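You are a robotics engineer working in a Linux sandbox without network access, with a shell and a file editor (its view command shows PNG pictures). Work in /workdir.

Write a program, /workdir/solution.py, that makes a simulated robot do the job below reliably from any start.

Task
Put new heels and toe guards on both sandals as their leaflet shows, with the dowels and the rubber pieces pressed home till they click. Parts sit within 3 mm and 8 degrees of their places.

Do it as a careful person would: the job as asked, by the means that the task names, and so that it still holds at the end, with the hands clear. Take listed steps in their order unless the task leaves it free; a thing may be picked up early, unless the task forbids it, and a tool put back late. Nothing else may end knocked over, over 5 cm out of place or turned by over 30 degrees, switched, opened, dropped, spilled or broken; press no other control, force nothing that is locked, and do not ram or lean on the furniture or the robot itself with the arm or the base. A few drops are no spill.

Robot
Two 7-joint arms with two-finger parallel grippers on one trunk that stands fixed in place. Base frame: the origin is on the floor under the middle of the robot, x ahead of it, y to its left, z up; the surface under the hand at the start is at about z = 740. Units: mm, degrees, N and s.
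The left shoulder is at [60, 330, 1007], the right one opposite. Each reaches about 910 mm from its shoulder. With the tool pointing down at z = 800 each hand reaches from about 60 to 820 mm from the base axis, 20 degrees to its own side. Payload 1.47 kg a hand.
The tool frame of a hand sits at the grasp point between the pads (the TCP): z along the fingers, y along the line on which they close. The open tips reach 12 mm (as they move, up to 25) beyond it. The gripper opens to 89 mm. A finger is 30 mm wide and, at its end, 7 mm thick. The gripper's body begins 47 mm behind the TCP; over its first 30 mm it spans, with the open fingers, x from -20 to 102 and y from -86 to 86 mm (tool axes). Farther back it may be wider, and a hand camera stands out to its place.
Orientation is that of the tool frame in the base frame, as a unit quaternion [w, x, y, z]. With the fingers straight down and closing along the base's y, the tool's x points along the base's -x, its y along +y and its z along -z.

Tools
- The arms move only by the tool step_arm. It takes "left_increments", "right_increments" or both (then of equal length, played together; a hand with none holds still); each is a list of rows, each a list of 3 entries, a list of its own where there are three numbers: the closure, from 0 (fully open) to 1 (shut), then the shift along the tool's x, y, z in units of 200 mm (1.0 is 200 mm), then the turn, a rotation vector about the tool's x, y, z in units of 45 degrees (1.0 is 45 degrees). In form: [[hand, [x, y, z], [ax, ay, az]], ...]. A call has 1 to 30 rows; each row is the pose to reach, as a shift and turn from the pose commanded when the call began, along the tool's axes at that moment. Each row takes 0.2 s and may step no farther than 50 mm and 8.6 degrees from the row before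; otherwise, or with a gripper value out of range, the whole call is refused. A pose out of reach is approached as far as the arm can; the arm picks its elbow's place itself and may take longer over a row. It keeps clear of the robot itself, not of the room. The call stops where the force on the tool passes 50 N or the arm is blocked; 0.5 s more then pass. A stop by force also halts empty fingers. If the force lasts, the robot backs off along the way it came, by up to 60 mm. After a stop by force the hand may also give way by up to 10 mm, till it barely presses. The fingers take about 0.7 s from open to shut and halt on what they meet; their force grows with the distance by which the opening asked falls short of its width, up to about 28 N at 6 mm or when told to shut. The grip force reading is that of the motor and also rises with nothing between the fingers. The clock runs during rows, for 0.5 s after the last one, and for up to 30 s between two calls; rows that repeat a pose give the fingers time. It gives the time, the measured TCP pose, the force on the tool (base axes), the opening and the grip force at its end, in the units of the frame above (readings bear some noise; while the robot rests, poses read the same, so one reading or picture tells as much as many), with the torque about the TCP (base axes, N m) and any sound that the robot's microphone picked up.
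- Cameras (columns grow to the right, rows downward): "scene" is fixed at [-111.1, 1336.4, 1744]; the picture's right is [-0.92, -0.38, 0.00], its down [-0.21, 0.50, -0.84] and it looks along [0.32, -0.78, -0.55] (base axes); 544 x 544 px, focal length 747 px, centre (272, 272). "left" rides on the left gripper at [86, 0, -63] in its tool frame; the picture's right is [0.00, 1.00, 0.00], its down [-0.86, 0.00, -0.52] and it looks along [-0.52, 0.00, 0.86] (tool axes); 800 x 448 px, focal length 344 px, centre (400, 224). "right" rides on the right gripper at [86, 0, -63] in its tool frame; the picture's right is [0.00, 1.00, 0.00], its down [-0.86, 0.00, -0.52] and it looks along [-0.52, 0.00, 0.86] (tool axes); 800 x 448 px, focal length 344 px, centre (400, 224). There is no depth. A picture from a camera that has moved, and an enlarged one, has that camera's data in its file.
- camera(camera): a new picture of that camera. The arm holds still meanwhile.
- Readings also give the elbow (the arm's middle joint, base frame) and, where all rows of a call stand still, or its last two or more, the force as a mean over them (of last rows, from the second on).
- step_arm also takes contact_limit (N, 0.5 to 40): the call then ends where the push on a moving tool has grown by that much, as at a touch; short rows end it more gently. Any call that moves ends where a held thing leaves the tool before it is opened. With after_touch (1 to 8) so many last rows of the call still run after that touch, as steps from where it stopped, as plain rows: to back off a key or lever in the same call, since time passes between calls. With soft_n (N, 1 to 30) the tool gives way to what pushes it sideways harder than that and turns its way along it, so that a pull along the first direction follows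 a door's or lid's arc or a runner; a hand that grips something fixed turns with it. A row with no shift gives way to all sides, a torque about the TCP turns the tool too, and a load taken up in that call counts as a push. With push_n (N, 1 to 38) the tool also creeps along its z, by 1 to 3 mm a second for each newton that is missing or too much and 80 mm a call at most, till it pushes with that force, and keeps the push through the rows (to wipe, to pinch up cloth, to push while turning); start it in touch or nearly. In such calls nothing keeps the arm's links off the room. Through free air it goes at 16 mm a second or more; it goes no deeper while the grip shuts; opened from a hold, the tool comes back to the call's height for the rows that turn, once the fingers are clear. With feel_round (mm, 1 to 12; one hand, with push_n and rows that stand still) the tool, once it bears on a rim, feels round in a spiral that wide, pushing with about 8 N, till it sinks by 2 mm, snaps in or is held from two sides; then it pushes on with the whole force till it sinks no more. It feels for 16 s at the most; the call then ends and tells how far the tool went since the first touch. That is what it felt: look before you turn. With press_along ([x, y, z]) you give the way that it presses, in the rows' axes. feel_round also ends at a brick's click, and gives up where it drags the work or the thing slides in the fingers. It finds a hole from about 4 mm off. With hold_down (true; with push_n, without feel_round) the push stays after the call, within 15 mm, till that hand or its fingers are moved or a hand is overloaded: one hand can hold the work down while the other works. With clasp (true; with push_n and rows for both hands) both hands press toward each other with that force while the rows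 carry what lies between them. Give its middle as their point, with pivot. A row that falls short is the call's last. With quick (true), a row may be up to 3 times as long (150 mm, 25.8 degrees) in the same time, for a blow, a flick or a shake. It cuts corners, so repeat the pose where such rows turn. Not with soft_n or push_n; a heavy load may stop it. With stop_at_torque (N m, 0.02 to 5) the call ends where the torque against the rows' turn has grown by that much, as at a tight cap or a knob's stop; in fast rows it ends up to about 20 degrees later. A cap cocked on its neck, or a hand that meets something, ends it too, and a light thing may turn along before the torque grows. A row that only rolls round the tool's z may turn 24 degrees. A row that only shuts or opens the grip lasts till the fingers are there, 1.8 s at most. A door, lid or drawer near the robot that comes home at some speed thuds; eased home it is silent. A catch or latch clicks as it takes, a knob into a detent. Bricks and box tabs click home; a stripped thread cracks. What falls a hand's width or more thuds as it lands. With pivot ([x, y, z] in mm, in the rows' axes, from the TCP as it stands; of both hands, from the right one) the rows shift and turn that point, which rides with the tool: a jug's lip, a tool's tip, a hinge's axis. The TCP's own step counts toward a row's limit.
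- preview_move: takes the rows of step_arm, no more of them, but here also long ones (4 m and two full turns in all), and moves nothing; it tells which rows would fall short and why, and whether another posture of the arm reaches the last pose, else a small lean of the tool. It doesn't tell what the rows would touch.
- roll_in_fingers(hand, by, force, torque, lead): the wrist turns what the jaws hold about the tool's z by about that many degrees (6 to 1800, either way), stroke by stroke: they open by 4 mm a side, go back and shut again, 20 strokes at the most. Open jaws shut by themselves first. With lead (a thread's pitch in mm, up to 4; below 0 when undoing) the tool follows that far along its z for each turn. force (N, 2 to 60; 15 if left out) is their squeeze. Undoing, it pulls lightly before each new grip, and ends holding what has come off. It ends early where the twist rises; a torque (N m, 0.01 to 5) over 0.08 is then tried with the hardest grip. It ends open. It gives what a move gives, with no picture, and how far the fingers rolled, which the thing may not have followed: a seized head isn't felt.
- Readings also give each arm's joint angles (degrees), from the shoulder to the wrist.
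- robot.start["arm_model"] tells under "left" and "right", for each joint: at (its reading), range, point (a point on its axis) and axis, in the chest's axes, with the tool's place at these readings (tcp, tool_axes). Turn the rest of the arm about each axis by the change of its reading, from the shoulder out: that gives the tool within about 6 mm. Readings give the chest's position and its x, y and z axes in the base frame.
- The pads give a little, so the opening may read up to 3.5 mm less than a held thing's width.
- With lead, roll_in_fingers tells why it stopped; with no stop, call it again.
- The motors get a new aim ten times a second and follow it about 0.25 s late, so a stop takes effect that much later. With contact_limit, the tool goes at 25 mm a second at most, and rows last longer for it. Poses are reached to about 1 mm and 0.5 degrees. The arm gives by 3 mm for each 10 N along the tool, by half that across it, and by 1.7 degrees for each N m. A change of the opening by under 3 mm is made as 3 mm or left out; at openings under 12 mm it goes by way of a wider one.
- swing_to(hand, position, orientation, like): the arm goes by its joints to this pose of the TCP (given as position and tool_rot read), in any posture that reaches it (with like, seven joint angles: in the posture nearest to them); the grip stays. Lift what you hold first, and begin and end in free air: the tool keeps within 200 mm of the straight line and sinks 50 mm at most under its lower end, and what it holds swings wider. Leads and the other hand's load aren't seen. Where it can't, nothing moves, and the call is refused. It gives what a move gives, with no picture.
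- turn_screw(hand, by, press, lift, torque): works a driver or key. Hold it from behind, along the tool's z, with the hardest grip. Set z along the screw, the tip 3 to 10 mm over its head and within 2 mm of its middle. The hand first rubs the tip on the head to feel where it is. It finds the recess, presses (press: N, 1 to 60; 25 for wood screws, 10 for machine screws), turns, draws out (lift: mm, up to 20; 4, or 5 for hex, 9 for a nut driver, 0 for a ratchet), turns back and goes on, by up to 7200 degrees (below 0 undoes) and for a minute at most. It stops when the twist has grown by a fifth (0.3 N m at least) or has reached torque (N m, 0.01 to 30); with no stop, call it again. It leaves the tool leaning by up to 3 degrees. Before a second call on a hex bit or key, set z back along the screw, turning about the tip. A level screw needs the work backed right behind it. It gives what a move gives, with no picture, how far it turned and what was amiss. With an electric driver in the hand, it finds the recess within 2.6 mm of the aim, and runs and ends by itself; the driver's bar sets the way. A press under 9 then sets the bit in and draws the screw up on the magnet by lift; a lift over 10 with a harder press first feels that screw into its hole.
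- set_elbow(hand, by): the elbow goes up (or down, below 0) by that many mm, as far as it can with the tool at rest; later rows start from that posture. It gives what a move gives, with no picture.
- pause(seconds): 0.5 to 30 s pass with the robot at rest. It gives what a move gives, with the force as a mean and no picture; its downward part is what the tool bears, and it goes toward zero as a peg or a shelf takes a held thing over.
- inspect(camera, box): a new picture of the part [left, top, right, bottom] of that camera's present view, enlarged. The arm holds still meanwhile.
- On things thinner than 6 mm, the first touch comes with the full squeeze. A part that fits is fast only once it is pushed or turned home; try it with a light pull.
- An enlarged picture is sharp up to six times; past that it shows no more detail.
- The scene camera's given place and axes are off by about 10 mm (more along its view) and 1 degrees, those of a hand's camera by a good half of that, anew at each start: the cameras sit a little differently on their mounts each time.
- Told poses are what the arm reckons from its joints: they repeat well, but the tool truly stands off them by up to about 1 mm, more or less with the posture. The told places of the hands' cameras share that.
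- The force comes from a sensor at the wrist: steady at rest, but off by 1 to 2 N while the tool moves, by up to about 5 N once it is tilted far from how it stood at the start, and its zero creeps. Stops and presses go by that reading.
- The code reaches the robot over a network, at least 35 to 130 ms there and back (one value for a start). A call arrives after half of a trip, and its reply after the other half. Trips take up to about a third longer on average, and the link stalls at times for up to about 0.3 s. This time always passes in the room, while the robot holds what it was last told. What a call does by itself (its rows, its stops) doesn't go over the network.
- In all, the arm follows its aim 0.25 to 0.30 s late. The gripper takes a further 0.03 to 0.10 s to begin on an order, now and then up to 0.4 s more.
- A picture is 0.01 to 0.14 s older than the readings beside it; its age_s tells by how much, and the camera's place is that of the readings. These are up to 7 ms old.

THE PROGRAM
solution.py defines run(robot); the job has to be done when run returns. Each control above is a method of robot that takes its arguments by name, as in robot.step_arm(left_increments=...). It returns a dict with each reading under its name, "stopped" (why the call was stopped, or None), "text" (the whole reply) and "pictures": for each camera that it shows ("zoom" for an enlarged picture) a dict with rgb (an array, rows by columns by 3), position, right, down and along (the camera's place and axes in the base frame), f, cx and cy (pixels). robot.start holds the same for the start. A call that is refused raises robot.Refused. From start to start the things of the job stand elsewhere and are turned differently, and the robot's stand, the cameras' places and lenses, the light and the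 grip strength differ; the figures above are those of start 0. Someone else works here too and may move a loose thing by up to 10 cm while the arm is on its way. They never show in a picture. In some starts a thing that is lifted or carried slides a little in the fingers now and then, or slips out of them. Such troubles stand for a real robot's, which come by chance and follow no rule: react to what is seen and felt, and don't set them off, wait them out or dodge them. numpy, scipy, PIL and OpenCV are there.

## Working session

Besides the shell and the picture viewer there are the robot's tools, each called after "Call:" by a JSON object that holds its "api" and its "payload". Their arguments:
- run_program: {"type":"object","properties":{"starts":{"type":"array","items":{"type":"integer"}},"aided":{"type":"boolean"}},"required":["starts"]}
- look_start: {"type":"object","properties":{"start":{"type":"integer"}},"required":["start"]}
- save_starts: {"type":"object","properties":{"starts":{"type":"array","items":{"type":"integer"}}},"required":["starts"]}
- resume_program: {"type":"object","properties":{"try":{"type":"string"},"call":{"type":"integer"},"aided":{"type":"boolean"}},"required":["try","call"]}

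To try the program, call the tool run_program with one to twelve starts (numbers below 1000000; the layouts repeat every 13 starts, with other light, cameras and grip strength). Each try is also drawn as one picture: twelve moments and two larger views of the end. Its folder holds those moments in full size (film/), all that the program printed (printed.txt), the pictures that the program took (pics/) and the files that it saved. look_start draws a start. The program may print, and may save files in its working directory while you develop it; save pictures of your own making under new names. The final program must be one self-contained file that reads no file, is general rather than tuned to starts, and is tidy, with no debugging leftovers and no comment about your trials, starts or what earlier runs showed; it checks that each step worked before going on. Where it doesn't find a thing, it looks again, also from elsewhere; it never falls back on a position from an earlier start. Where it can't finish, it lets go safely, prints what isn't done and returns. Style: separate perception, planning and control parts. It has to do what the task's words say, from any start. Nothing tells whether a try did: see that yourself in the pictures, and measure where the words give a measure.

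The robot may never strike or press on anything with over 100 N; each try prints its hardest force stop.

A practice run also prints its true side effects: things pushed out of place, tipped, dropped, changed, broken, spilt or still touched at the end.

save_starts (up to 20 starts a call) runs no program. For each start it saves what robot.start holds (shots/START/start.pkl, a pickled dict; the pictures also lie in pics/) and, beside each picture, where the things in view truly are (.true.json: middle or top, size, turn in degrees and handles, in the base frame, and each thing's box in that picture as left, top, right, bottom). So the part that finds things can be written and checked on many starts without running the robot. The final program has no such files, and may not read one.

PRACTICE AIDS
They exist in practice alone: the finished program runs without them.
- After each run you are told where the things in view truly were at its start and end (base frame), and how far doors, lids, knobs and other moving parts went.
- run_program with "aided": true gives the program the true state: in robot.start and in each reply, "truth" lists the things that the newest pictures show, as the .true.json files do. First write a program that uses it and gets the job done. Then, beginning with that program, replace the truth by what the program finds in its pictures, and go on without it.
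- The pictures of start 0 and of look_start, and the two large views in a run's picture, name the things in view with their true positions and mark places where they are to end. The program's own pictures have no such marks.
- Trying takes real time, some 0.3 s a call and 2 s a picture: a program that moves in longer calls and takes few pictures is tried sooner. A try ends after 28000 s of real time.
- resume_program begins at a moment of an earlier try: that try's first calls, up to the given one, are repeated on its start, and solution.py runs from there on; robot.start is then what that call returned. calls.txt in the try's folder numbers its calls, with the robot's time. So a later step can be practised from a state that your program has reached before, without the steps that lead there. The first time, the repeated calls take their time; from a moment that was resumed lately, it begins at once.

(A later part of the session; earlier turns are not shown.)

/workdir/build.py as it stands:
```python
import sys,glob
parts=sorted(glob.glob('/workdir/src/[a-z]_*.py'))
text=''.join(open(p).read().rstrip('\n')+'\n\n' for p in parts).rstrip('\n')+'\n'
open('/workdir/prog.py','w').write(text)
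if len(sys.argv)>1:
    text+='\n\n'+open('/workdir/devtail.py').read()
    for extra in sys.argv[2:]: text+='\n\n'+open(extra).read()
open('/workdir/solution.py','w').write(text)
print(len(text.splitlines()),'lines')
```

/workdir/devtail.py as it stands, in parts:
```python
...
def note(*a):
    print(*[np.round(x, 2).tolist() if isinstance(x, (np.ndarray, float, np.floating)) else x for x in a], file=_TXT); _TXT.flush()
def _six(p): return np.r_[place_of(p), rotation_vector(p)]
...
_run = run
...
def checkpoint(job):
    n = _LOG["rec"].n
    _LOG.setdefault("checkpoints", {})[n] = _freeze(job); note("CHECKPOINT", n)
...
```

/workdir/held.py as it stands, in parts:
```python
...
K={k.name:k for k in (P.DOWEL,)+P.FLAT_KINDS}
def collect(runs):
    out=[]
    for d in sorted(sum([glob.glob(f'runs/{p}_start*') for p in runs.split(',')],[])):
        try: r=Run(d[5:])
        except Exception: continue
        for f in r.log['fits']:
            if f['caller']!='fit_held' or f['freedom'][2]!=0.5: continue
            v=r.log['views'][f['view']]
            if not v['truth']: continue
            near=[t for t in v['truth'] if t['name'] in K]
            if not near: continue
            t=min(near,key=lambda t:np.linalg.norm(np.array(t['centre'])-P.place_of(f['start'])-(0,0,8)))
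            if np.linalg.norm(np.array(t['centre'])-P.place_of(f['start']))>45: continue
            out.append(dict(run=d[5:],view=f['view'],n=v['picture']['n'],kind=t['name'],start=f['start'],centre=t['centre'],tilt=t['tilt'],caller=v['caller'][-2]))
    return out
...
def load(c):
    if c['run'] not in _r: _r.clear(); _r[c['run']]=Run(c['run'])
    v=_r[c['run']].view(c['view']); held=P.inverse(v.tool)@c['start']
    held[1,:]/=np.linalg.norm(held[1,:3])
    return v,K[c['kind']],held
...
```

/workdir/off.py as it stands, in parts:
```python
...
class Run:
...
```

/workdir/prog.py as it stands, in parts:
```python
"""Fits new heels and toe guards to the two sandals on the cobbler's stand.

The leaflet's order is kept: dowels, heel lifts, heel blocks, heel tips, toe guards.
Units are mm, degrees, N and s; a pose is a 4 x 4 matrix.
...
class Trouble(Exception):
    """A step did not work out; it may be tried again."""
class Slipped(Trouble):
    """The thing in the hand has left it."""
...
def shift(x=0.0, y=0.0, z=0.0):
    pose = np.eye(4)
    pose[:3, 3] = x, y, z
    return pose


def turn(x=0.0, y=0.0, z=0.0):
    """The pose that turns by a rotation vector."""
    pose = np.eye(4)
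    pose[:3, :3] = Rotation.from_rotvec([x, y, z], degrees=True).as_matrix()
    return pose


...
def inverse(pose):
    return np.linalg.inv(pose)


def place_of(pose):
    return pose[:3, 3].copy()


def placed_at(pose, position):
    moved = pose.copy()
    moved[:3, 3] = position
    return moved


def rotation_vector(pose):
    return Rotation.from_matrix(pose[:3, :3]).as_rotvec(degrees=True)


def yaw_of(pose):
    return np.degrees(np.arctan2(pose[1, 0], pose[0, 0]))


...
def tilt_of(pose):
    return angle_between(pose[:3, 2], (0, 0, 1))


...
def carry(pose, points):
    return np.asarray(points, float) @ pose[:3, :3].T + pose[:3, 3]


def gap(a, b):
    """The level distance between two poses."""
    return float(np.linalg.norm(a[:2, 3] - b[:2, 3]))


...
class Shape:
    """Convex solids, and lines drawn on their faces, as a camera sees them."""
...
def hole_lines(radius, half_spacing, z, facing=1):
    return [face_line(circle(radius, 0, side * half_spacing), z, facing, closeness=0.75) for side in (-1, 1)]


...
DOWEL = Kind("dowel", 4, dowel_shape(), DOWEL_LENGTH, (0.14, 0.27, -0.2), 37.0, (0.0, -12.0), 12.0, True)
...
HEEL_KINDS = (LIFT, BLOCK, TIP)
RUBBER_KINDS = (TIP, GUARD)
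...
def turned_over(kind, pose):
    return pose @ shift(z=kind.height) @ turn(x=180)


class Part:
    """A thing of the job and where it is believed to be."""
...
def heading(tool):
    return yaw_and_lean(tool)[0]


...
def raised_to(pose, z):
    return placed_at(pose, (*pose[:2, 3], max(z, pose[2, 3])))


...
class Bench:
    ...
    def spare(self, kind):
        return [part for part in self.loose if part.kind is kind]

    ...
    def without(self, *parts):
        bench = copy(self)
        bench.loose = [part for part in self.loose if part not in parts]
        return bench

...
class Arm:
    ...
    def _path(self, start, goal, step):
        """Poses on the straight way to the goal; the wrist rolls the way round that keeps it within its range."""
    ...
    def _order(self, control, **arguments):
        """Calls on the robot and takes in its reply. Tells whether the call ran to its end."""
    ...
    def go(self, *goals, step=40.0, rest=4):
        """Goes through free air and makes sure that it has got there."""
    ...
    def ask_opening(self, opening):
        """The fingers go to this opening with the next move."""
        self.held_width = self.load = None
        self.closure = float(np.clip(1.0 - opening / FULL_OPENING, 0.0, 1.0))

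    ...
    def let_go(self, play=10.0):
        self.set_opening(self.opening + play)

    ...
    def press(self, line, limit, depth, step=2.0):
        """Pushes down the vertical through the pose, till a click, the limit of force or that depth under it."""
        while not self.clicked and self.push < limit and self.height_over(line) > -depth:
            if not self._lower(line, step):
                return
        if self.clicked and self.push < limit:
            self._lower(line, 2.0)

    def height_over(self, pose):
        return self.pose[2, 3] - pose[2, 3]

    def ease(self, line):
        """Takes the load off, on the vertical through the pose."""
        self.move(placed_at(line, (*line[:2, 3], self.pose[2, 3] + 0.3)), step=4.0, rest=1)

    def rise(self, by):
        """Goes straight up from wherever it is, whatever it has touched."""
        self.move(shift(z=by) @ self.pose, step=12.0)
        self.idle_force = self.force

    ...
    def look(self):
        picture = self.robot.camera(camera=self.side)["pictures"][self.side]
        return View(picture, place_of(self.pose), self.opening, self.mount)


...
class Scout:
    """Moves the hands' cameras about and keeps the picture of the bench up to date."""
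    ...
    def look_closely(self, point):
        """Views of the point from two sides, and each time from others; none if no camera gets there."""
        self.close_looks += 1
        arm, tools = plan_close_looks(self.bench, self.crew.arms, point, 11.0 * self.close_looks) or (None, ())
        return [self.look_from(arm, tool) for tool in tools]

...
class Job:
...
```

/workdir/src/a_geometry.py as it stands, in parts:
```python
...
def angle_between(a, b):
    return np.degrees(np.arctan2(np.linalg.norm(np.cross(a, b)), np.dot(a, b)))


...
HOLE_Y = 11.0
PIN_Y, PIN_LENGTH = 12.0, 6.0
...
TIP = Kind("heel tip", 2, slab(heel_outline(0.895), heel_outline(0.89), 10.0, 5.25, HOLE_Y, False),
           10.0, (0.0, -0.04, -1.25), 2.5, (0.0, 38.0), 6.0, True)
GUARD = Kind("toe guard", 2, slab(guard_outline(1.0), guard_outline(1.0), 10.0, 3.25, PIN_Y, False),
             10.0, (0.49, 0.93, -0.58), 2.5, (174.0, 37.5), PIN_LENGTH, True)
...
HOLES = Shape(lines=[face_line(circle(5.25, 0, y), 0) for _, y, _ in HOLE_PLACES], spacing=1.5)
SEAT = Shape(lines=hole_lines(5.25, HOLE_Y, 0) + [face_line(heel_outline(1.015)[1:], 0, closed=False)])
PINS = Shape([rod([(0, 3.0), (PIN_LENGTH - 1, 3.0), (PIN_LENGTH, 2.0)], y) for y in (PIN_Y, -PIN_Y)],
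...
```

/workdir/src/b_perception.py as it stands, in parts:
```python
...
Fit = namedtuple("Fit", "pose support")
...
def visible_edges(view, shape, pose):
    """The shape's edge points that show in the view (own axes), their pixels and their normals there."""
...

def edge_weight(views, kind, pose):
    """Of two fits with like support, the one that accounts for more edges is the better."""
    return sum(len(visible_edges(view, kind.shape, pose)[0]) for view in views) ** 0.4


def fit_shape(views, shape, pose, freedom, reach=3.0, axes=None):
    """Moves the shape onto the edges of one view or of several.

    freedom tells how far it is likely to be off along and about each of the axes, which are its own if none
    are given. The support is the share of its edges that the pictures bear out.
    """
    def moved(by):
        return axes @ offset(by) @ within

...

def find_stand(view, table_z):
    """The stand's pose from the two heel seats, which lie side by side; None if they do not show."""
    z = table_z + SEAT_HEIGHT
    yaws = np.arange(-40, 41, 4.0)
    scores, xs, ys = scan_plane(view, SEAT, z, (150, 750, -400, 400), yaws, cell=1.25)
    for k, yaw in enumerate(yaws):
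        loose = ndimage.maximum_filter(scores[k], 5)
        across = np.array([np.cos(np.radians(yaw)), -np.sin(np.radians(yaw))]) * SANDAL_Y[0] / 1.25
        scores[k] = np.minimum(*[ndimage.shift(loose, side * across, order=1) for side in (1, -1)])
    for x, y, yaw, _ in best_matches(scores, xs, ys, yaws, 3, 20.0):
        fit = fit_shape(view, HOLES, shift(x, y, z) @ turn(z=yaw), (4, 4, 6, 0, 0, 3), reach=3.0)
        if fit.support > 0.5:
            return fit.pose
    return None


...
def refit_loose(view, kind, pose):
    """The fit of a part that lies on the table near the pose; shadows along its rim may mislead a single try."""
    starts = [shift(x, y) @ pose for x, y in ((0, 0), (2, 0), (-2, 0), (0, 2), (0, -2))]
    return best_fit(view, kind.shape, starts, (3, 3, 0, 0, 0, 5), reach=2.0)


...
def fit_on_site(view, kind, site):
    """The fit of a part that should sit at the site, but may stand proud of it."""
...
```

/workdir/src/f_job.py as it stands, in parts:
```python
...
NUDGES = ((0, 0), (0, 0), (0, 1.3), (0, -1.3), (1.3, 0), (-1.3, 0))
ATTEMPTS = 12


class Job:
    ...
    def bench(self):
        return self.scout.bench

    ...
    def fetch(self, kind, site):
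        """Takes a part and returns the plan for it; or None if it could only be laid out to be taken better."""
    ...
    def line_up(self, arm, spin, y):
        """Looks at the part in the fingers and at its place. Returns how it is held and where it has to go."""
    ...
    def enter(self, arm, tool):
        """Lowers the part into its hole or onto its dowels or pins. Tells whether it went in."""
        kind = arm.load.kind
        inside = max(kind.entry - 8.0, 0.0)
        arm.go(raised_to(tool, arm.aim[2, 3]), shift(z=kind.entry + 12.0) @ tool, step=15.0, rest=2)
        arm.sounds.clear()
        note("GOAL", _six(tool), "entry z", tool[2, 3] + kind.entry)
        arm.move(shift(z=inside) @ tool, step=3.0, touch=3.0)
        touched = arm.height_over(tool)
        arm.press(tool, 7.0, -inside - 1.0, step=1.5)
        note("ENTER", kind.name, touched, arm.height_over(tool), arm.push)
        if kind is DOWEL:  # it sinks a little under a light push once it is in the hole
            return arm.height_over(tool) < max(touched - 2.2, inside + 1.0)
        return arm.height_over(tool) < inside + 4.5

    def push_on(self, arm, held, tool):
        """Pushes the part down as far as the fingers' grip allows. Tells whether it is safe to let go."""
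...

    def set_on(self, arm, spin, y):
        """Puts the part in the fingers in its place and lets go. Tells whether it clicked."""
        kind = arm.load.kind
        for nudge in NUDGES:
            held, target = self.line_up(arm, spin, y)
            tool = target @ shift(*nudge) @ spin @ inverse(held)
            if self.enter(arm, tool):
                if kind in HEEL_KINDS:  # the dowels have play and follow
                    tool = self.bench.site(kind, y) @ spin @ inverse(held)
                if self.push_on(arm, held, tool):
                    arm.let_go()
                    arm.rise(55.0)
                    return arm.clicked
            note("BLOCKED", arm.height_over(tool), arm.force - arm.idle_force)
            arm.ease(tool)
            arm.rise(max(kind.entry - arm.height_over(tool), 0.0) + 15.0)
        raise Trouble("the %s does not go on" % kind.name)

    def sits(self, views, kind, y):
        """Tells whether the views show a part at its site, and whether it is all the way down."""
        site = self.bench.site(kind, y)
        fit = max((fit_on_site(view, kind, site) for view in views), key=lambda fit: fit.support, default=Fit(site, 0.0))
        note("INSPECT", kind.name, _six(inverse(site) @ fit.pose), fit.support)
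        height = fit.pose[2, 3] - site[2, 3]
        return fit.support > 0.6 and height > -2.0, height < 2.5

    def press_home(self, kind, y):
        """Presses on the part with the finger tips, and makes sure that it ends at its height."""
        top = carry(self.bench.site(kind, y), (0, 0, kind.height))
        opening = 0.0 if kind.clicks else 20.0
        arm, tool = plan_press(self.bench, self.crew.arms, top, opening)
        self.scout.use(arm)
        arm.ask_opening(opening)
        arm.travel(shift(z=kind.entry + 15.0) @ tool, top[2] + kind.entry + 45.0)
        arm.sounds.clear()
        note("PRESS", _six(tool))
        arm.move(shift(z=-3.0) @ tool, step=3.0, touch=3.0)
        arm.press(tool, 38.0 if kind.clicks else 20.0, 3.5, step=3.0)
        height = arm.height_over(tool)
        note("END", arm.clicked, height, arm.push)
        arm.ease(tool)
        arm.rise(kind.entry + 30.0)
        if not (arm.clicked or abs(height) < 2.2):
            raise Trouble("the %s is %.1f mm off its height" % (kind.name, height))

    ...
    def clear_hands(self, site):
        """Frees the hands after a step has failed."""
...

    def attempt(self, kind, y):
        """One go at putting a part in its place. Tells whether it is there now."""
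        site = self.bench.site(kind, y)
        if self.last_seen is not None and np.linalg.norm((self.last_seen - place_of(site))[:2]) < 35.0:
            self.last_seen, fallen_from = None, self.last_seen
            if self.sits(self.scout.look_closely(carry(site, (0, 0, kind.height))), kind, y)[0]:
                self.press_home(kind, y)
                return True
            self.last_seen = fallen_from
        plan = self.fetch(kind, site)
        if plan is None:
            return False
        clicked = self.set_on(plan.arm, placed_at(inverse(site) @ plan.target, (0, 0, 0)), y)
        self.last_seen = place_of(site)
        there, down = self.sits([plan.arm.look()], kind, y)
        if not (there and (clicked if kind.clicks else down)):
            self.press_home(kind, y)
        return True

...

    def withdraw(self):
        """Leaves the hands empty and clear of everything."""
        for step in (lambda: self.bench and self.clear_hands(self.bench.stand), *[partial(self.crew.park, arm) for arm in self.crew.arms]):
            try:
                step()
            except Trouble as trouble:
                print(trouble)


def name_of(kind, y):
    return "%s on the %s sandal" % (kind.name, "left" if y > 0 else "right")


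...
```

```bash
cd /workdir && python3 - <<'E'
s=open('src/f_job.py').read()
def sub(a,b):
    global s
    assert s.count(a)==1,(a,s.count(a)); s=s.replace(a,b)
sub('''        arm.press(tool, 7.0, -inside - 1.0, step=1.5)
        note("ENTER", kind.name, touched, arm.height_over(tool), arm.push)
        if kind is DOWEL:  # it sinks a little under a light push once it is in the hole
            return arm.height_over(tool) < max(touched - 2.2, inside + 1.0)
        return arm.height_over(tool) < inside + 4.5
''','''        arm.press(tool, 7.0, 6.0 if kind in RUBBER_KINDS else -inside - 1.0, step=1.5)
        height = arm.height_over(tool)
        note("ENTER", kind.name, touched, height, arm.push)
        if kind is DOWEL:  # it sinks a little under a light push once it is in the hole
            return height < max(touched - 2.2, inside + 1.0)
        return arm.clicked or -1.5 < height < inside + 4.5
''')
a=s.index('    def set_on('); b=s.index('    def press_home(')
s=s[:a]+'''    def set_on(self, arm, spin, y):
        """Puts the part in the fingers in its place and lets go. Tells whether it clicked."""
        kind = arm.load.kind
        sag = 0.0  # a picture tells distance poorly: by so much the part hangs lower than it seems
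        for nudge in NUDGES:
            held, target = self.line_up(arm, spin, y)
            sight = carry(held, kind.shape.middle) - place_of(arm.mount)
            held = shift(*sag * sight / -np.dot(arm.aim[2, :3], sight)) @ held
            tool = target @ shift(*nudge) @ spin @ inverse(held)
            if self.enter(arm, tool):
                if kind in HEEL_KINDS:  # the dowels have play and follow
                    tool = self.bench.site(kind, y) @ spin @ inverse(held)
                if self.push_on(arm, held, tool):
                    arm.let_go()
                    arm.rise(55.0)
                    return arm.clicked
            elif abs(arm.height_over(tool) - kind.entry - 0.5) > 1.3:
                sag = np.clip(sag + arm.height_over(tool) - kind.entry - 0.5, -6.0, 6.0)
            note("BLOCKED", arm.height_over(tool), arm.force - arm.idle_force, sag)
            arm.ease(tool)
            arm.rise(max(kind.entry - arm.height_over(tool), 0.0) + 15.0)
        raise Trouble("the %s does not go on" % kind.name)

    def inspect(self, views, kind, y):
        """How far, sideways and in height, the views show a part off its site; None if they show none there."""
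        site = self.bench.site(kind, y)
        fit = max((fit_on_site(view, kind, site) for view in views), key=lambda fit: fit.support, default=Fit(site, 0.0))
        note("INSPECT", kind.name, _six(inverse(site) @ fit.pose), fit.support)
        height = fit.pose[2, 3] - site[2, 3]
        return (gap(fit.pose, site), height) if fit.support > 0.6 and height > -2.0 else None

'''+s[b:]
a=s.index('    def attempt('); b=s.index('    def withdraw(')
s=s[:a]+'''    def fell_into_place(self, kind, y):
        """Tells whether the part that has slipped came down on its site; if so it is pressed home."""
        site = self.bench.site(kind, y)
        if gap(shift(*self.last_seen), site) > 35.0:
            return False
        off = self.inspect(self.scout.look_closely(carry(site, (0, 0, kind.height))), kind, y)
        if off is None or off[0] > ASKEW:
            return False
        self.press_home(kind, y)
        return True

    def attempt(self, kind, y):
        """One go at putting a part in its place. Tells whether it is there now."""
        site = self.bench.site(kind, y)
        plan = self.fetch(kind, site)
        if plan is None:
            return False
        clicked = self.set_on(plan.arm, placed_at(inverse(site) @ plan.target, (0, 0, 0)), y)
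        self.last_seen = place_of(site)
        off = self.inspect([plan.arm.look()], kind, y)
        if off and (clicked if kind.clicks else off[1] < 2.5 and off[0] < ASKEW):
            return True
        if off and off[0] > ASKEW:
            raise Trouble("the %s lies askew" % kind.name)
        self.press_home(kind, y)
        return True

    def fit(self, kind, y):
        """Puts a part in its place, whatever happens on the way. Tells whether that was done."""
        site = self.bench.site(kind, y)
        attempts, mishap = ATTEMPTS, None
        while attempts > 0:
            attempts -= 1
            try:
                if mishap:
                    self.clear_hands(site)
                if (isinstance(mishap, Slipped) and self.fell_into_place(kind, y)) or self.attempt(kind, y):
                    self.bench.fitted.append(Part(kind, site))
                    self.last_seen = None
                    return True
                mishap = None
            except Trouble as trouble:
                note("TROUBLE", repr(trouble))
                print("%s: %s" % (name_of(kind, y), trouble))
                mishap = trouble
                if isinstance(trouble, Slipped):
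                    self.last_seen = trouble.place
                if isinstance(trouble, NotToBeHad):
                    self.bench.loose = self.bench.without(*self.bench.spare(kind)).loose
                    attempts -= ATTEMPTS // 3
                checkpoint(self)
        self.clear_hands(site)
        self.last_seen = None
        return False

'''+s[b:]
sub('ATTEMPTS = 12\n','ATTEMPTS = 12\nASKEW = 3.5  # a part that lies farther off its site is not on its dowels or pins\n')
open('src/f_job.py','w').write(s)
E
python3 build.py dev
cat > t32.py <<'E'
"""flip check on the sight views"""
from held import *
res=[]
for d in sorted(sum([glob.glob(f'runs/{p}_start*') for p in ('018','022','023')],[]))[int(sys.argv[1])::2]:
    r=Run(d[5:])
    for i,v in enumerate(r.log['views']):
        if not v['truth'] or not ({'take','look_closely'}&set(v['caller'][-3:])): continue
        fs=[f for f in r.log['fits'] if f['view']==i and f['support']>0.6]
        if not fs: continue
        f=max(fs,key=lambda f:f['support'])
        c=[t for t in v['truth'] if t['name'] in K and t['name']!='dowel' and np.linalg.norm(np.array(t['centre'][:2])-f['pose'][:2,3])<10 and (t['tilt']<2 or t['tilt']>178) and t['centre'][2]<(757 if 'block' in t['name'] else 747)]
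        if not c: continue
        t=c[0]; kind=K[t['name']]; pose=f['pose']
        if P.tilt_of(pose)>90: pose=P.turned_over(kind,pose)
        if P.tilt_of(pose)>5: continue
        pose=P.shift(*pose[:2,3],740)@P.turn(z=P.yaw_of(pose))
        view=r.view(i); up=P.refit_loose(view,kind,pose); fl=P.refit_loose(view,kind,P.turned_over(kind,up.pose))
        w=[q.support*P.edge_weight([view],kind,q.pose) for q in (up,fl)]
        holes=P.Shape(lines=P.hole_lines(*{'toe guard':(3.25,12.),'heel tip':(5.25,11.)}.get(t['name'],(5.5,11.)),0,-1))
        h=P.fit_shape(view,holes,fl.pose,(0.7,0.7,0,0,0,0),reach=1.0).support
        res.append((t['name'],t['tilt']>90,w[1]/w[0],h,up.support,fl.support,d[5:],i))
pickle.dump(res,open(f'/tmp/flip{sys.argv[1]}.pkl','wb'))
E
export OMP_NUM_THREADS=1 OPENBLAS_NUM_THREADS=1; (python3 t32.py 0 & python3 t32.py 1; wait); python3 - <<'E'
import pickle,numpy as np
np.set_printoptions(precision=2,suppress=True,linewidth=200)
res=sum([pickle.load(open(f'/tmp/flip{p}.pkl','rb')) for p in (0,1)],[])
for k in ('heel lift','heel block','heel tip','toe guard'):
    for fl in (False,True):
        a=np.array([r[2:6] for r in res if r[0]==k and r[1]==fl])
        if len(a): print(k,fl,len(a),'ratio',np.sort(a[:,0])[[0,len(a)//2,-min(2,len(a)),-1]],'holes',np.sort(a[:,1])[[0,len(a)//2,-min(2,len(a)),-1]])
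E
```

```text
2251 lines
heel lift False 65 ratio [0.61 0.73 0.86 0.88] holes [0.84 0.98 0.99 0.99]
heel lift True 3 ratio [1.17 1.17 1.17 1.38] holes [0.96 0.99 0.99 0.99]
heel block False 66 ratio [0.4  0.52 0.6  0.63] holes [0.22 0.29 0.97 0.98]
heel tip False 64 ratio [0.8  0.93 1.   1.07] holes [0.04 0.25 0.46 0.53]
heel tip True 5 ratio [1.06 1.09 1.18 1.29] holes [0.92 0.96 0.96 0.98]
toe guard False 55 ratio [0.9  0.93 0.97 0.98] holes [0.03 0.19 0.5  0.51]
toe guard True 5 ratio [1.07 1.09 1.09 1.09] holes [0.97 0.99 0.99 1.  ]
```

```bash
cd /workdir && python3 - <<'E'
def sub(f,a,b):
    s=open(f).read(); assert s.count(a)==1,(f,a,s.count(a)); open(f,'w').write(s.replace(a,b))
A,B,C,D,E_,F=['src/'+x for x in ('a_geometry.py','b_perception.py','c_planning.py','d_control.py','e_scout.py','f_job.py')]
sub(A,'''SEAT = Shape(lines=hole''','''BLIND_HOLES = {TIP.name: Shape(lines=hole_lines(5.25, HOLE_Y, 0, -1)),
               GUARD.name: Shape(lines=hole_lines(3.25, PIN_Y, 0, -1))}
SEAT = Shape(lines=hole''')
a=open(B).read(); i=a.index('def edge_weight'); j=a.index('def fit_shape')
a=a[:i]+a[j:]
a=a.replace('''def find_stand(''','''def edge_weight(views, kind, pose):
    """Of two fits with like support, the one that accounts for more edges is the better.

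    A rubber piece that turns its underside to the camera has to show its holes.
    """
    facing = [view for view in views if angle_between(pose[:3, 2], place_of(pose) - view.eye) < 60.0]
    blank = kind in RUBBER_KINDS and facing and all(
        fit_shape(view, BLIND_HOLES[kind.name], pose, (0.7, 0.7, 0, 0, 0, 0), reach=1.0).support < 0.7 for view in facing)
    return (0.85 if blank else 1.0) * sum(len(visible_edges(view, kind.shape, pose)[0]) for view in views) ** 0.4


def find_stand(''',1)
open(B,'w').write(a)
E
python3 build.py dev; sed -n 1,40p t24.py; ls /tmp/*.pkl
```

```text
2259 lines
from fallen import *
from prog import *
import time
rng=np.random.default_rng(0); out=[]
for n in [r for r in RUNS if len(sys.argv)<2 or r[9:] in sys.argv[1:]]:
    d=Drop(n); b=d.bench; sol=b.solids(); tp=b.table_points(15.0)
    for t in d.parts:
        kind=KINDS[t['name']]; ids=d.near(t); c=np.array(t['centre'])
        if len(ids)<2 or (kind is DOWEL and c[2]==773): continue
        vs=[d.r.view(i).behind(sol) for i in ids[:2]]; t0=time.time()
        f=fit_fallen(vs,kind,c+rng.uniform(-1,1,3)*(5,5,10),tp)
        m=carry(f.pose,kind.shape.middle); tilt=angle_between(f.pose[:3,2],(0,0,1))
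        if kind is DOWEL and abs(180-tilt-t['tilt'])<abs(tilt-t['tilt']): tilt=180-tilt
        bad=np.linalg.norm(m-c)>2.5 or abs(tilt-t['tilt'])>4
        if bad or f.support<0.6: print(n[9:],kind.name[-5:],'t%d z%d'%(t['tilt'],t['foot_top_z'][0]-740),'sup %.2f'%f.support,'err',m-c,'tilt %.0f'%tilt,'%.1fs'%(time.time()-t0),flush=True)
        out.append((n,kind.name,f.support,m,ids[:2],f.pose,bad,c))
print('good',sorted(round(o[2],2) for o in out if not o[6]))
pickle.dump(out,open('/tmp/close%s.pkl'%(sys.argv[1] if len(sys.argv)>1 else ''),'wb'))
/tmp/close0.pkl
/tmp/close6.pkl
/tmp/false0.pkl
/tmp/false6.pkl
/tmp/flip0.pkl
/tmp/flip1.pkl
/tmp/held.pkl
/tmp/heldres0.pkl
/tmp/heldres1.pkl
```

```bash
cd /workdir && export OMP_NUM_THREADS=1 OPENBLAS_NUM_THREADS=1; (timeout 550 python3 t24.py 0 1 10 > /tmp/a.txt 2>&1 & timeout 550 python3 t24.py 6 4 7 > /tmp/b.txt 2>&1; wait); cat /tmp/a.txt /tmp/b.txt | cut -c1-200
```

```text
0 dowel t90 z-2 sup 0.70 err [-0.99 -0.97  3.98] tilt 90 2.6s
1  lift t0 z0 sup 0.92 err [ 16.56 -23.22   7.37] tilt 180 3.4s
1 dowel t90 z-2 sup 0.63 err [ 3.65 -2.04  2.44] tilt 113 2.3s
10 dowel t0 z75 sup 0.43 err [-0.31 -6.68 29.38] tilt 90 2.3s
10 l tip t0 z0 sup 0.70 err [ 0.16 -0.67 -2.48] tilt 0 4.6s
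good [np.float64(0.63), np.float64(0.7), np.float64(0.74), np.float64(0.77), np.float64(0.78), np.float64(0.83), np.float64(0.85), np.float64(0.85), np.float64(0.89), np.float64(0.89), np.float64(0.89
4 block t56 z0 sup 0.35 err [ 1.76 -0.68 -2.57] tilt 72 3.3s
4 guard t0 z0 sup 0.43 err [0.11 1.07 0.03] tilt 0 2.8s
6 dowel t4 z73 sup 0.57 err [0.88 0.58 7.4 ] tilt 8 2.4s
6 dowel t12 z72 sup 0.53 err [-1.08 -0.02 -5.88] tilt 8 2.4s
7 block t0 z0 sup 0.59 err [-0.21  0.18 -0.08] tilt 0 1.9s
7 dowel t90 z21 sup 0.70 err [-0.43  0.25 -3.75] tilt 90 3.8s
7 dowel t102 z-2 sup 0.71 err [-0.17  0.97  1.  ] tilt 106 5.3s
7 l tip t14 z0 sup 0.45 err [-2.09 -1.23  0.59] tilt 27 5.1s
7 dowel t37 z69 sup 0.53 err [-12.95  -2.04  -5.53] tilt 29 2.7s
good [np.float64(0.43), np.float64(0.59), np.float64(0.63), np.float64(0.64), np.float64(0.67), np.float64(0.72), np.float64(0.73), np.float64(0.79), np.float64(0.79), np.float64(0.79), np.float64(0.8
```

```bash
cd /workdir && cat > ex/forced2.py <<'E'
# the whole job, with drops made on purpose to exercise the recovery
_line_up = Job.line_up
_DROPS = {}
def _dropping(self, arm, spin, y):
    kind = arm.load.kind; rng = _DROPS["rng"]
    key = (kind.name, y)
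    if key not in _DROPS:
        _DROPS[key] = 1
        if rng.uniform() < (0.2 if kind is DOWEL else 0.7):
            tool = self.bench.site(kind, y) @ spin @ inverse(arm.load.pose)
            back = turn(z=heading(tool))[:3, 0] * (15.0 if kind is DOWEL else 45.0)
            z = tool[2, 3] + 5 + (76 if kind is DOWEL else kind.entry + 25)
            top = raised_to(arm.aim, z); end = raised_to(shift(*back) @ tool, z)
            path = arm._path(arm.aim, top, 40.0) + [top] + arm._path(top, end, 40.0) + [end] * 12
            k = int(rng.integers(1, 11))
            rows = [[arm.closure if i < k else 1 - min(arm.opening + 20, 88) / 88.8, (place_of(inverse(arm.aim) @ p) / 200).tolist(),
                     (rotation_vector(inverse(arm.aim) @ p) / 45).tolist()] for i, p in enumerate(path[:k + 3])]
            arm.ask_opening(arm.opening + 20)
            arm._order(arm.robot.step_arm, **{arm.side + "_increments": rows}); arm.aim = path[k + 2]
            note("DROP", kind.name, k, _six(arm.pose)[:3])
            raise Slipped(place_of(arm.pose))
    return _line_up(self, arm, spin, y)
Job.line_up = _dropping
_examine = Scout.examine
def _ex(self, kind, point):
    r = _examine(self, kind, point)
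    note("  TRUE", [(t["centre"], t["tilt"]) for t in self.robot.truth or [] if t["name"] == kind.name and np.linalg.norm(np.array(t["centre"]) - point) < 40])
    return r
Scout.examine = _ex
def experiment(robot):
    _DROPS["rng"] = np.random.default_rng(int(robot.start["left_position"][0] * 10 + robot.start["right_position"][1]) + 7)
    global print
    _print, print = print, lambda *a: _print(*a) if not str(a[0]).endswith("it left the fingers") else None
    _run(robot)
E
python3 build.py dev ex/forced2.py
```

```text
2295 lines
```

Call:
{"api": "run_program", "payload": {"starts": [2,3,5,6,8,11], "aided": true}}

```text
start 2: the program ran to its end; ended at 5 s after 1 calls; force stops 0; side effects: none; picture: runs/024_start2/film.png
truly, at the start (base frame, mm): heel lift middle [379.0, 217.0, 744.0], turned 148.0 degrees; heel block middle [592.0, 195.0, 755.0], turned 135.0 degrees; heel lift middle [433.0, 131.0, 744.0], turned -78.0 degrees; heel block middle [682.0, 188.0, 755.0], turned -150.0 degrees; dowel middle [339.0, 90.0, 773.0], turned -88.0 degrees; dowel middle [340.0, 45.0, 773.0], turned -88.0 degrees; heel tip middle [694.0, -233.0, 745.0], turned -1.0 degrees; toe guard middle [525.0, -217.0, 745.0], turned 176.0 degrees; dowel middle [342.0, 0.0, 773.0], turned -88.0 degrees; dowel middle [343.0, -45.0, 773.0], turned -88.0 degrees; heel tip middle [449.0, -179.0, 745.0], turned 147.0 degrees; toe guard middle [598.0, -209.0, 745.0], turned -123.0 degrees; dowel block middle [341.0, 22.0, 751.0], turned -88.0 degrees; battery pack middle [400.0, 350.0, 751.0], turned -90.0 degrees; phone middle [510.0, 350.0, 779.0], turned -90.0 degrees; foam cover middle [580.0, 315.0, 766.0], turned -90.0 degrees
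truly, at the end (base frame, mm): heel lift middle [379.0, 217.0, 744.0], turned 148.0 degrees; heel block middle [592.0, 195.0, 755.0], turned 135.0 degrees; heel lift middle [433.0, 131.0, 744.0], turned -78.0 degrees; heel block middle [682.0, 188.0, 755.0], turned -150.0 degrees; dowel middle [339.0, 90.0, 773.0], turned -88.0 degrees; dowel middle [340.0, 45.0, 773.0], turned -88.0 degrees; heel tip middle [694.0, -233.0, 745.0], turned -1.0 degrees; toe guard middle [525.0, -217.0, 745.0], turned 176.0 degrees; dowel middle [342.0, 0.0, 773.0], turned -88.0 degrees; dowel middle [343.0, -45.0, 773.0], turned -88.0 degrees; heel tip middle [449.0, -179.0, 745.0], turned 147.0 degrees; toe guard middle [598.0, -209.0, 745.0], turned -123.0 degrees; microphone middle [580.0, 395.0, 786.0], turned -90.0 degrees; ring light base middle [540.0, 550.0, 756.0], turned -90.0 degrees; phone middle [510.0, 350.0, 779.0], turned -90.0 degrees; battery pack middle [400.0, 350.0, 751.0], turned -90.0 degrees
EXC TypeError("experiment.<locals>.<lambda>() got an unexpected keyword argument 'file'") ['run', 'get_bearings', 'calibrate', 'use', 'park', 'travel', 'go', 'move', '<genexpr>', '_play', '_order', 'call', 'note']
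calls 1 real 8

start 3: the program ran to its end; ended at 5 s after 1 calls; force stops 0; side effects: none; picture: runs/024_start3/film.png
truly, at the start (base frame, mm): heel lift middle [255.0, 199.0, 744.0], turned -8.0 degrees; heel block middle [482.0, 148.0, 755.0], turned 5.0 degrees; heel lift middle [379.0, 177.0, 744.0], turned -39.0 degrees; heel block middle [563.0, 202.0, 755.0], turned -173.0 degrees; dowel middle [318.0, 78.0, 773.0], turned -91.0 degrees; dowel middle [317.0, 33.0, 773.0], turned -91.0 degrees; heel tip middle [405.0, -239.0, 745.0], turned -154.0 degrees; toe guard middle [236.0, -128.0, 745.0], turned -98.0 degrees; dowel middle [316.0, -12.0, 773.0], turned -91.0 degrees; dowel middle [315.0, -57.0, 773.0], turned -91.0 degrees; heel tip middle [587.0, -197.0, 745.0], turned 40.0 degrees; toe guard middle [497.0, -188.0, 745.0], turned -83.0 degrees; dowel block middle [316.0, 10.0, 751.0], turned -91.0 degrees; phone middle [410.0, 350.0, 779.0], turned -90.0 degrees; foam cover middle [480.0, 315.0, 766.0], turned -90.0 degrees; sandal leaflet middle [719.0, 67.0, 873.0], turned -89.0 degrees
truly, at the end (base frame, mm): heel lift middle [255.0, 199.0, 744.0], turned -8.0 degrees; heel block middle [482.0, 148.0, 755.0], turned 5.0 degrees; heel lift middle [379.0, 177.0, 744.0], turned -39.0 degrees; heel block middle [563.0, 202.0, 755.0], turned -173.0 degrees; dowel middle [318.0, 78.0, 773.0], turned -91.0 degrees; dowel middle [317.0, 33.0, 773.0], turned -91.0 degrees; heel tip middle [405.0, -239.0, 745.0], turned -154.0 degrees; toe guard middle [236.0, -128.0, 745.0], turned -98.0 degrees; dowel middle [316.0, -12.0, 773.0], turned -91.0 degrees; dowel middle [315.0, -57.0, 773.0], turned -91.0 degrees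; heel tip middle [587.0, -197.0, 745.0], turned 40.0 degrees; toe guard middle [497.0, -188.0, 745.0], turned -83.0 degrees; microphone middle [480.0, 395.0, 786.0], turned -90.0 degrees; ring light base middle [440.0, 550.0, 756.0], turned -90.0 degrees; lower pole middle [550.0, 395.0, 789.0], turned -90.0 degrees; phone middle [410.0, 350.0, 779.0], turned -90.0 degrees
EXC TypeError("experiment.<locals>.<lambda>() got an unexpected keyword argument 'file'") ['run', 'get_bearings', 'calibrate', 'use', 'park', 'travel', 'go', 'move', '<genexpr>', '_play', '_order', 'call', 'note']
calls 1 real 9

start 5: the program ran to its end; ended at 5 s after 1 calls; force stops 0; side effects: none; picture: runs/024_start5/film.png
truly, at the start (base frame, mm): heel lift middle [274.0, 200.0, 744.0], turned 146.0 degrees; heel block middle [434.0, 188.0, 755.0], turned -91.0 degrees; heel lift middle [359.0, 160.0, 744.0], turned -89.0 degrees; heel block middle [573.0, 168.0, 755.0], turned -13.0 degrees; dowel middle [240.0, 63.0, 773.0], turned -94.0 degrees; dowel middle [237.0, 18.0, 773.0], turned -94.0 degrees; heel tip middle [403.0, -169.0, 745.0], turned -63.0 degrees; toe guard middle [251.0, -148.0, 745.0], turned 101.0 degrees; dowel middle [234.0, -27.0, 773.0], turned -94.0 degrees; dowel middle [231.0, -72.0, 773.0], turned -94.0 degrees; heel tip middle [566.0, -180.0, 745.0], turned -26.0 degrees; toe guard middle [323.0, -146.0, 745.0], turned -2.0 degrees; phone middle [410.0, 350.0, 779.0], turned -90.0 degrees; dowel block middle [235.0, -5.0, 751.0], turned -94.0 degrees; foam cover middle [480.0, 315.0, 766.0], turned -90.0 degrees; battery pack middle [300.0, 350.0, 751.0], turned -90.0 degrees
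truly, at the end (base frame, mm): heel lift middle [274.0, 200.0, 744.0], turned 146.0 degrees; heel block middle [434.0, 188.0, 755.0], turned -91.0 degrees; heel lift middle [359.0, 160.0, 744.0], turned -89.0 degrees; heel block middle [573.0, 168.0, 755.0], turned -13.0 degrees; dowel middle [240.0, 63.0, 773.0], turned -94.0 degrees; dowel middle [237.0, 18.0, 773.0], turned -94.0 degrees; heel tip middle [403.0, -169.0, 745.0], turned -63.0 degrees; toe guard middle [251.0, -148.0, 745.0], turned 101.0 degrees; dowel middle [234.0, -27.0, 773.0], turned -94.0 degrees; dowel middle [231.0, -72.0, 773.0], turned -94.0 degrees; heel tip middle [566.0, -180.0, 745.0], turned -26.0 degrees; toe guard middle [323.0, -146.0, 745.0], turned -2.0 degrees; microphone middle [480.0, 395.0, 786.0], turned -90.0 degrees; ring light base middle [440.0, 550.0, 756.0], turned -90.0 degrees; lower pole middle [550.0, 395.0, 789.0], turned -90.0 degrees; phone middle [410.0, 350.0, 779.0], turned -90.0 degrees
EXC TypeError("experiment.<locals>.<lambda>() got an unexpected keyword argument 'file'") ['run', 'get_bearings', 'calibrate', 'use', 'park', 'travel', 'go', 'move', '<genexpr>', '_play', '_order', 'call', 'note']
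calls 1 real 6

start 6: the program ran to its end; ended at 5 s after 1 calls; force stops 0; side effects: none; picture: runs/024_start6/film.png
truly, at the start (base frame, mm): heel lift middle [311.0, 53.0, 744.0], turned 71.0 degrees; heel block middle [421.0, 50.0, 755.0], turned -122.0 degrees; heel lift middle [302.0, 151.0, 744.0], turned -147.0 degrees; heel block middle [509.0, 54.0, 755.0], turned -85.0 degrees; dowel middle [281.0, -21.0, 773.0], turned -78.0 degrees; dowel middle [291.0, -65.0, 773.0], turned -78.0 degrees; heel tip middle [431.0, -300.0, 745.0], turned -149.0 degrees; toe guard middle [290.0, -293.0, 745.0], turned -155.0 degrees; dowel middle [300.0, -109.0, 773.0], turned -78.0 degrees; dowel middle [310.0, -153.0, 773.0], turned -78.0 degrees; heel tip middle [529.0, -291.0, 745.0], turned -140.0 degrees; toe guard middle [358.0, -264.0, 745.0], turned -91.0 degrees; dowel block middle [296.0, -87.0, 751.0], turned -78.0 degrees; phone middle [410.0, 250.0, 779.0], turned -90.0 degrees; foam cover middle [480.0, 215.0, 766.0], turned -90.0 degrees; upper pole middle [550.0, 205.0, 781.0], turned -90.0 degrees
truly, at the end (base frame, mm): heel lift middle [311.0, 53.0, 744.0], turned 71.0 degrees; heel block middle [421.0, 50.0, 755.0], turned -122.0 degrees; heel lift middle [302.0, 151.0, 744.0], turned -147.0 degrees; heel block middle [509.0, 54.0, 755.0], turned -85.0 degrees; dowel middle [281.0, -21.0, 773.0], turned -78.0 degrees; dowel middle [291.0, -65.0, 773.0], turned -78.0 degrees; heel tip middle [431.0, -300.0, 745.0], turned -149.0 degrees; toe guard middle [290.0, -293.0, 745.0], turned -155.0 degrees; dowel middle [300.0, -109.0, 773.0], turned -78.0 degrees; dowel middle [310.0, -153.0, 773.0], turned -78.0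 degrees; heel tip middle [529.0, -291.0, 745.0], turned -140.0 degrees; toe guard middle [358.0, -264.0, 745.0], turned -91.0 degrees; ring light base middle [440.0, 450.0, 756.0], turned -90.0 degrees; microphone middle [480.0, 295.0, 786.0], turned -90.0 degrees; lower pole middle [550.0, 295.0, 789.0], turned -90.0 degrees; ring light leaflet middle [734.0, 450.0, 873.0], turned -90.0 degrees
EXC TypeError("experiment.<locals>.<lambda>() got an unexpected keyword argument 'file'") ['run', 'get_bearings', 'calibrate', 'use', 'park', 'travel', 'go', 'move', '<genexpr>', '_play', '_order', 'call', 'note']
calls 1 real 8

start 8: the program ran to its end; ended at 5 s after 1 calls; force stops 0; side effects: none; picture: runs/024_start8/film.png
truly, at the start (base frame, mm): heel lift middle [297.0, 138.0, 744.0], turned 92.0 degrees; heel block middle [447.0, 193.0, 755.0], turned 112.0 degrees; heel lift middle [327.0, 247.0, 744.0], turned -177.0 degrees; heel block middle [546.0, 137.0, 755.0], turned 129.0 degrees; dowel middle [288.0, 52.0, 773.0], turned -97.0 degrees; dowel middle [283.0, 7.0, 773.0], turned -97.0 degrees; heel tip middle [627.0, -229.0, 745.0], turned 98.0 degrees; toe guard middle [448.0, -182.0, 745.0], turned 40.0 degrees; dowel middle [277.0, -38.0, 773.0], turned -97.0 degrees; dowel middle [271.0, -82.0, 773.0], turned -97.0 degrees; heel tip middle [532.0, -148.0, 745.0], turned -117.0 degrees; toe guard middle [551.0, -219.0, 745.0], turned -169.0 degrees; foam cover middle [480.0, 315.0, 766.0], turned -90.0 degrees; phone middle [410.0, 350.0, 779.0], turned -90.0 degrees; upper pole middle [550.0, 305.0, 781.0], turned -90.0 degrees; microphone middle [480.0, 395.0, 786.0], turned -90.0 degrees
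truly, at the end (base frame, mm): heel lift middle [297.0, 138.0, 744.0], turned 92.0 degrees; heel block middle [447.0, 193.0, 755.0], turned 112.0 degrees; heel lift middle [327.0, 247.0, 744.0], turned -177.0 degrees; heel block middle [546.0, 137.0, 755.0], turned 129.0 degrees; dowel middle [288.0, 52.0, 773.0], turned -97.0 degrees; dowel middle [283.0, 7.0, 773.0], turned -97.0 degrees; heel tip middle [627.0, -229.0, 745.0], turned 98.0 degrees; toe guard middle [448.0, -182.0, 745.0], turned 40.0 degrees; dowel middle [277.0, -38.0, 773.0], turned -97.0 degrees; dowel middle [271.0, -82.0, 773.0], turned -97.0 degrees; heel tip middle [532.0, -148.0, 745.0], turned -117.0 degrees; toe guard middle [551.0, -219.0, 745.0], turned -169.0 degrees; microphone middle [480.0, 395.0, 786.0], turned -90.0 degrees; ring light base middle [440.0, 550.0, 756.0], turned -90.0 degrees; lower pole middle [550.0, 395.0, 789.0], turned -90.0 degrees; phone middle [410.0, 350.0, 779.0], turned -90.0 degrees
EXC TypeError("experiment.<locals>.<lambda>() got an unexpected keyword argument 'file'") ['run', 'get_bearings', 'calibrate', 'use', 'park', 'travel', 'go', 'move', '<genexpr>', '_play', '_order', 'call', 'note']
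calls 1 real 3

start 11: the program ran to its end; ended at 5 s after 1 calls; force stops 0; side effects: none; picture: runs/024_start11/film.png
truly, at the start (base frame, mm): heel lift middle [263.0, 295.0, 744.0], turned 97.0 degrees; heel block middle [412.0, 199.0, 755.0], turned 41.0 degrees; heel lift middle [300.0, 200.0, 744.0], turned -21.0 degrees; heel block middle [537.0, 200.0, 755.0], turned 87.0 degrees; dowel middle [290.0, 70.0, 773.0], turned -89.0 degrees; dowel middle [291.0, 25.0, 773.0], turned -89.0 degrees; heel tip middle [487.0, -157.0, 745.0], turned 85.0 degrees; toe guard middle [248.0, -133.0, 745.0], turned -146.0 degrees; dowel middle [292.0, -20.0, 773.0], turned -89.0 degrees; dowel middle [293.0, -65.0, 773.0], turned -89.0 degrees; heel tip middle [564.0, -160.0, 745.0], turned 158.0 degrees; toe guard middle [326.0, -130.0, 745.0], turned -92.0 degrees; sandal leaflet middle [734.0, 40.0, 873.0], turned -90.0 degrees; phone middle [410.0, 400.0, 779.0], turned -90.0 degrees; dowel block middle [291.0, 2.0, 751.0], turned -89.0 degrees; foam cover middle [480.0, 365.0, 766.0], turned -90.0 degrees
truly, at the end (base frame, mm): heel lift middle [263.0, 295.0, 744.0], turned 97.0 degrees; heel block middle [412.0, 199.0, 755.0], turned 41.0 degrees; heel lift middle [300.0, 200.0, 744.0], turned -21.0 degrees; heel block middle [537.0, 200.0, 755.0], turned 87.0 degrees; dowel middle [290.0, 70.0, 773.0], turned -89.0 degrees; dowel middle [291.0, 25.0, 773.0], turned -89.0 degrees; heel tip middle [487.0, -157.0, 745.0], turned 85.0 degrees; toe guard middle [248.0, -133.0, 745.0], turned -146.0 degrees; dowel middle [292.0, -20.0, 773.0], turned -89.0 degrees; dowel middle [293.0, -65.0, 773.0], turned -89.0 degrees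; heel tip middle [564.0, -160.0, 745.0], turned 158.0 degrees; toe guard middle [326.0, -130.0, 745.0], turned -92.0 degrees; microphone middle [480.0, 445.0, 786.0], turned -90.0 degrees; phone middle [410.0, 400.0, 779.0], turned -90.0 degrees; lower pole middle [550.0, 445.0, 789.0], turned -90.0 degrees; foam cover middle [480.0, 365.0, 766.0], turned -90.0 degrees
EXC TypeError("experiment.<locals>.<lambda>() got an unexpected keyword argument 'file'") ['run', 'get_bearings', 'calibrate', 'use', 'park', 'travel', 'go', 'move', '<genexpr>', '_play', '_order', 'call', 'note']
calls 1 real 3
```

```bash
cd /workdir && ls && cat build.py && cat ex/forced2.py && wc -l src/*.py
```

```text
__pycache__
build.py
cal.pkl
calL.npy
calR.npy
devtail.py
ex
fallen.py
held.py
jt.py
nt.sh
off.py
old
pics
prof.py
prog.py
rows.pkl
runs
sheet.py
shots
slides.py
solution.py
src
start0
surv.pkl
t.py
t10.py
t11.py
t12.py
t13.py
t14.py
t15.py
t16.py
t17.py
t2.py
t20.py
t21.py
t22.py
t23.py
t24.py
t25.py
t26.py
t27.py
t3.py
t30.py
t31.py
t32.py
t4.py
t5.py
t6.py
t7.py
t8.py
t9.py
tr.sh
trace.txt
truth.py
vw.py
import sys,glob
parts=sorted(glob.glob('/workdir/src/[a-z]_*.py'))
text=''.join(open(p).read().rstrip('\n')+'\n\n' for p in parts).rstrip('\n')+'\n'
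open('/workdir/prog.py','w').write(text)
if len(sys.argv)>1:
    text+='\n\n'+open('/workdir/devtail.py').read()
    for extra in sys.argv[2:]: text+='\n\n'+open(extra).read()
open('/workdir/solution.py','w').write(text)
print(len(text.splitlines()),'lines')
# the whole job, with drops made on purpose to exercise the recovery
_line_up = Job.line_up
_DROPS = {}
def _dropping(self, arm, spin, y):
    kind = arm.load.kind; rng = _DROPS["rng"]
    key = (kind.name, y)
    if key not in _DROPS:
        _DROPS[key] = 1
        if rng.uniform() < (0.2 if kind is DOWEL else 0.7):
            tool = self.bench.site(kind, y) @ spin @ inverse(arm.load.pose)
            back = turn(z=heading(tool))[:3, 0] * (15.0 if kind is DOWEL else 45.0)
            z = tool[2, 3] + 5 + (76 if kind is DOWEL else kind.entry + 25)
            top = raised_to(arm.aim, z); end = raised_to(shift(*back) @ tool, z)
            path = arm._path(arm.aim, top, 40.0) + [top] + arm._path(top, end, 40.0) + [end] * 12
            k = int(rng.integers(1, 11))
            rows = [[arm.closure if i < k else 1 - min(arm.opening + 20, 88) / 88.8, (place_of(inverse(arm.aim) @ p) / 200).tolist(),
                     (rotation_vector(inverse(arm.aim) @ p) / 45).tolist()] for i, p in enumerate(path[:k + 3])]
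            arm.ask_opening(arm.opening + 20)
            arm._order(arm.robot.step_arm, **{arm.side + "_increments": rows}); arm.aim = path[k + 2]
            note("DROP", kind.name, k, _six(arm.pose)[:3])
            raise Slipped(place_of(arm.pose))
    return _line_up(self, arm, spin, y)
Job.line_up = _dropping
_examine = Scout.examine
def _ex(self, kind, point):
    r = _examine(self, kind, point)
    note("  TRUE", [(t["centre"], t["tilt"]) for t in self.robot.truth or [] if t["name"] == kind.name and np.linalg.norm(np.array(t["centre"]) - point) < 40])
    return r
Scout.examine = _ex
def experiment(robot):
    _DROPS["rng"] = np.random.default_rng(int(robot.start["left_position"][0] * 10 + robot.start["right_position"][1]) + 7)
    global print
    _print, print = print, lambda *a: _print(*a) if not str(a[0]).endswith("it left the fingers") else None
    _run(robot)
   366 src/a_geometry.py
   551 src/b_perception.py
   461 src/c_planning.py
   281 src/d_control.py
   179 src/e_scout.py
   336 src/f_job.py
  2174 total
```

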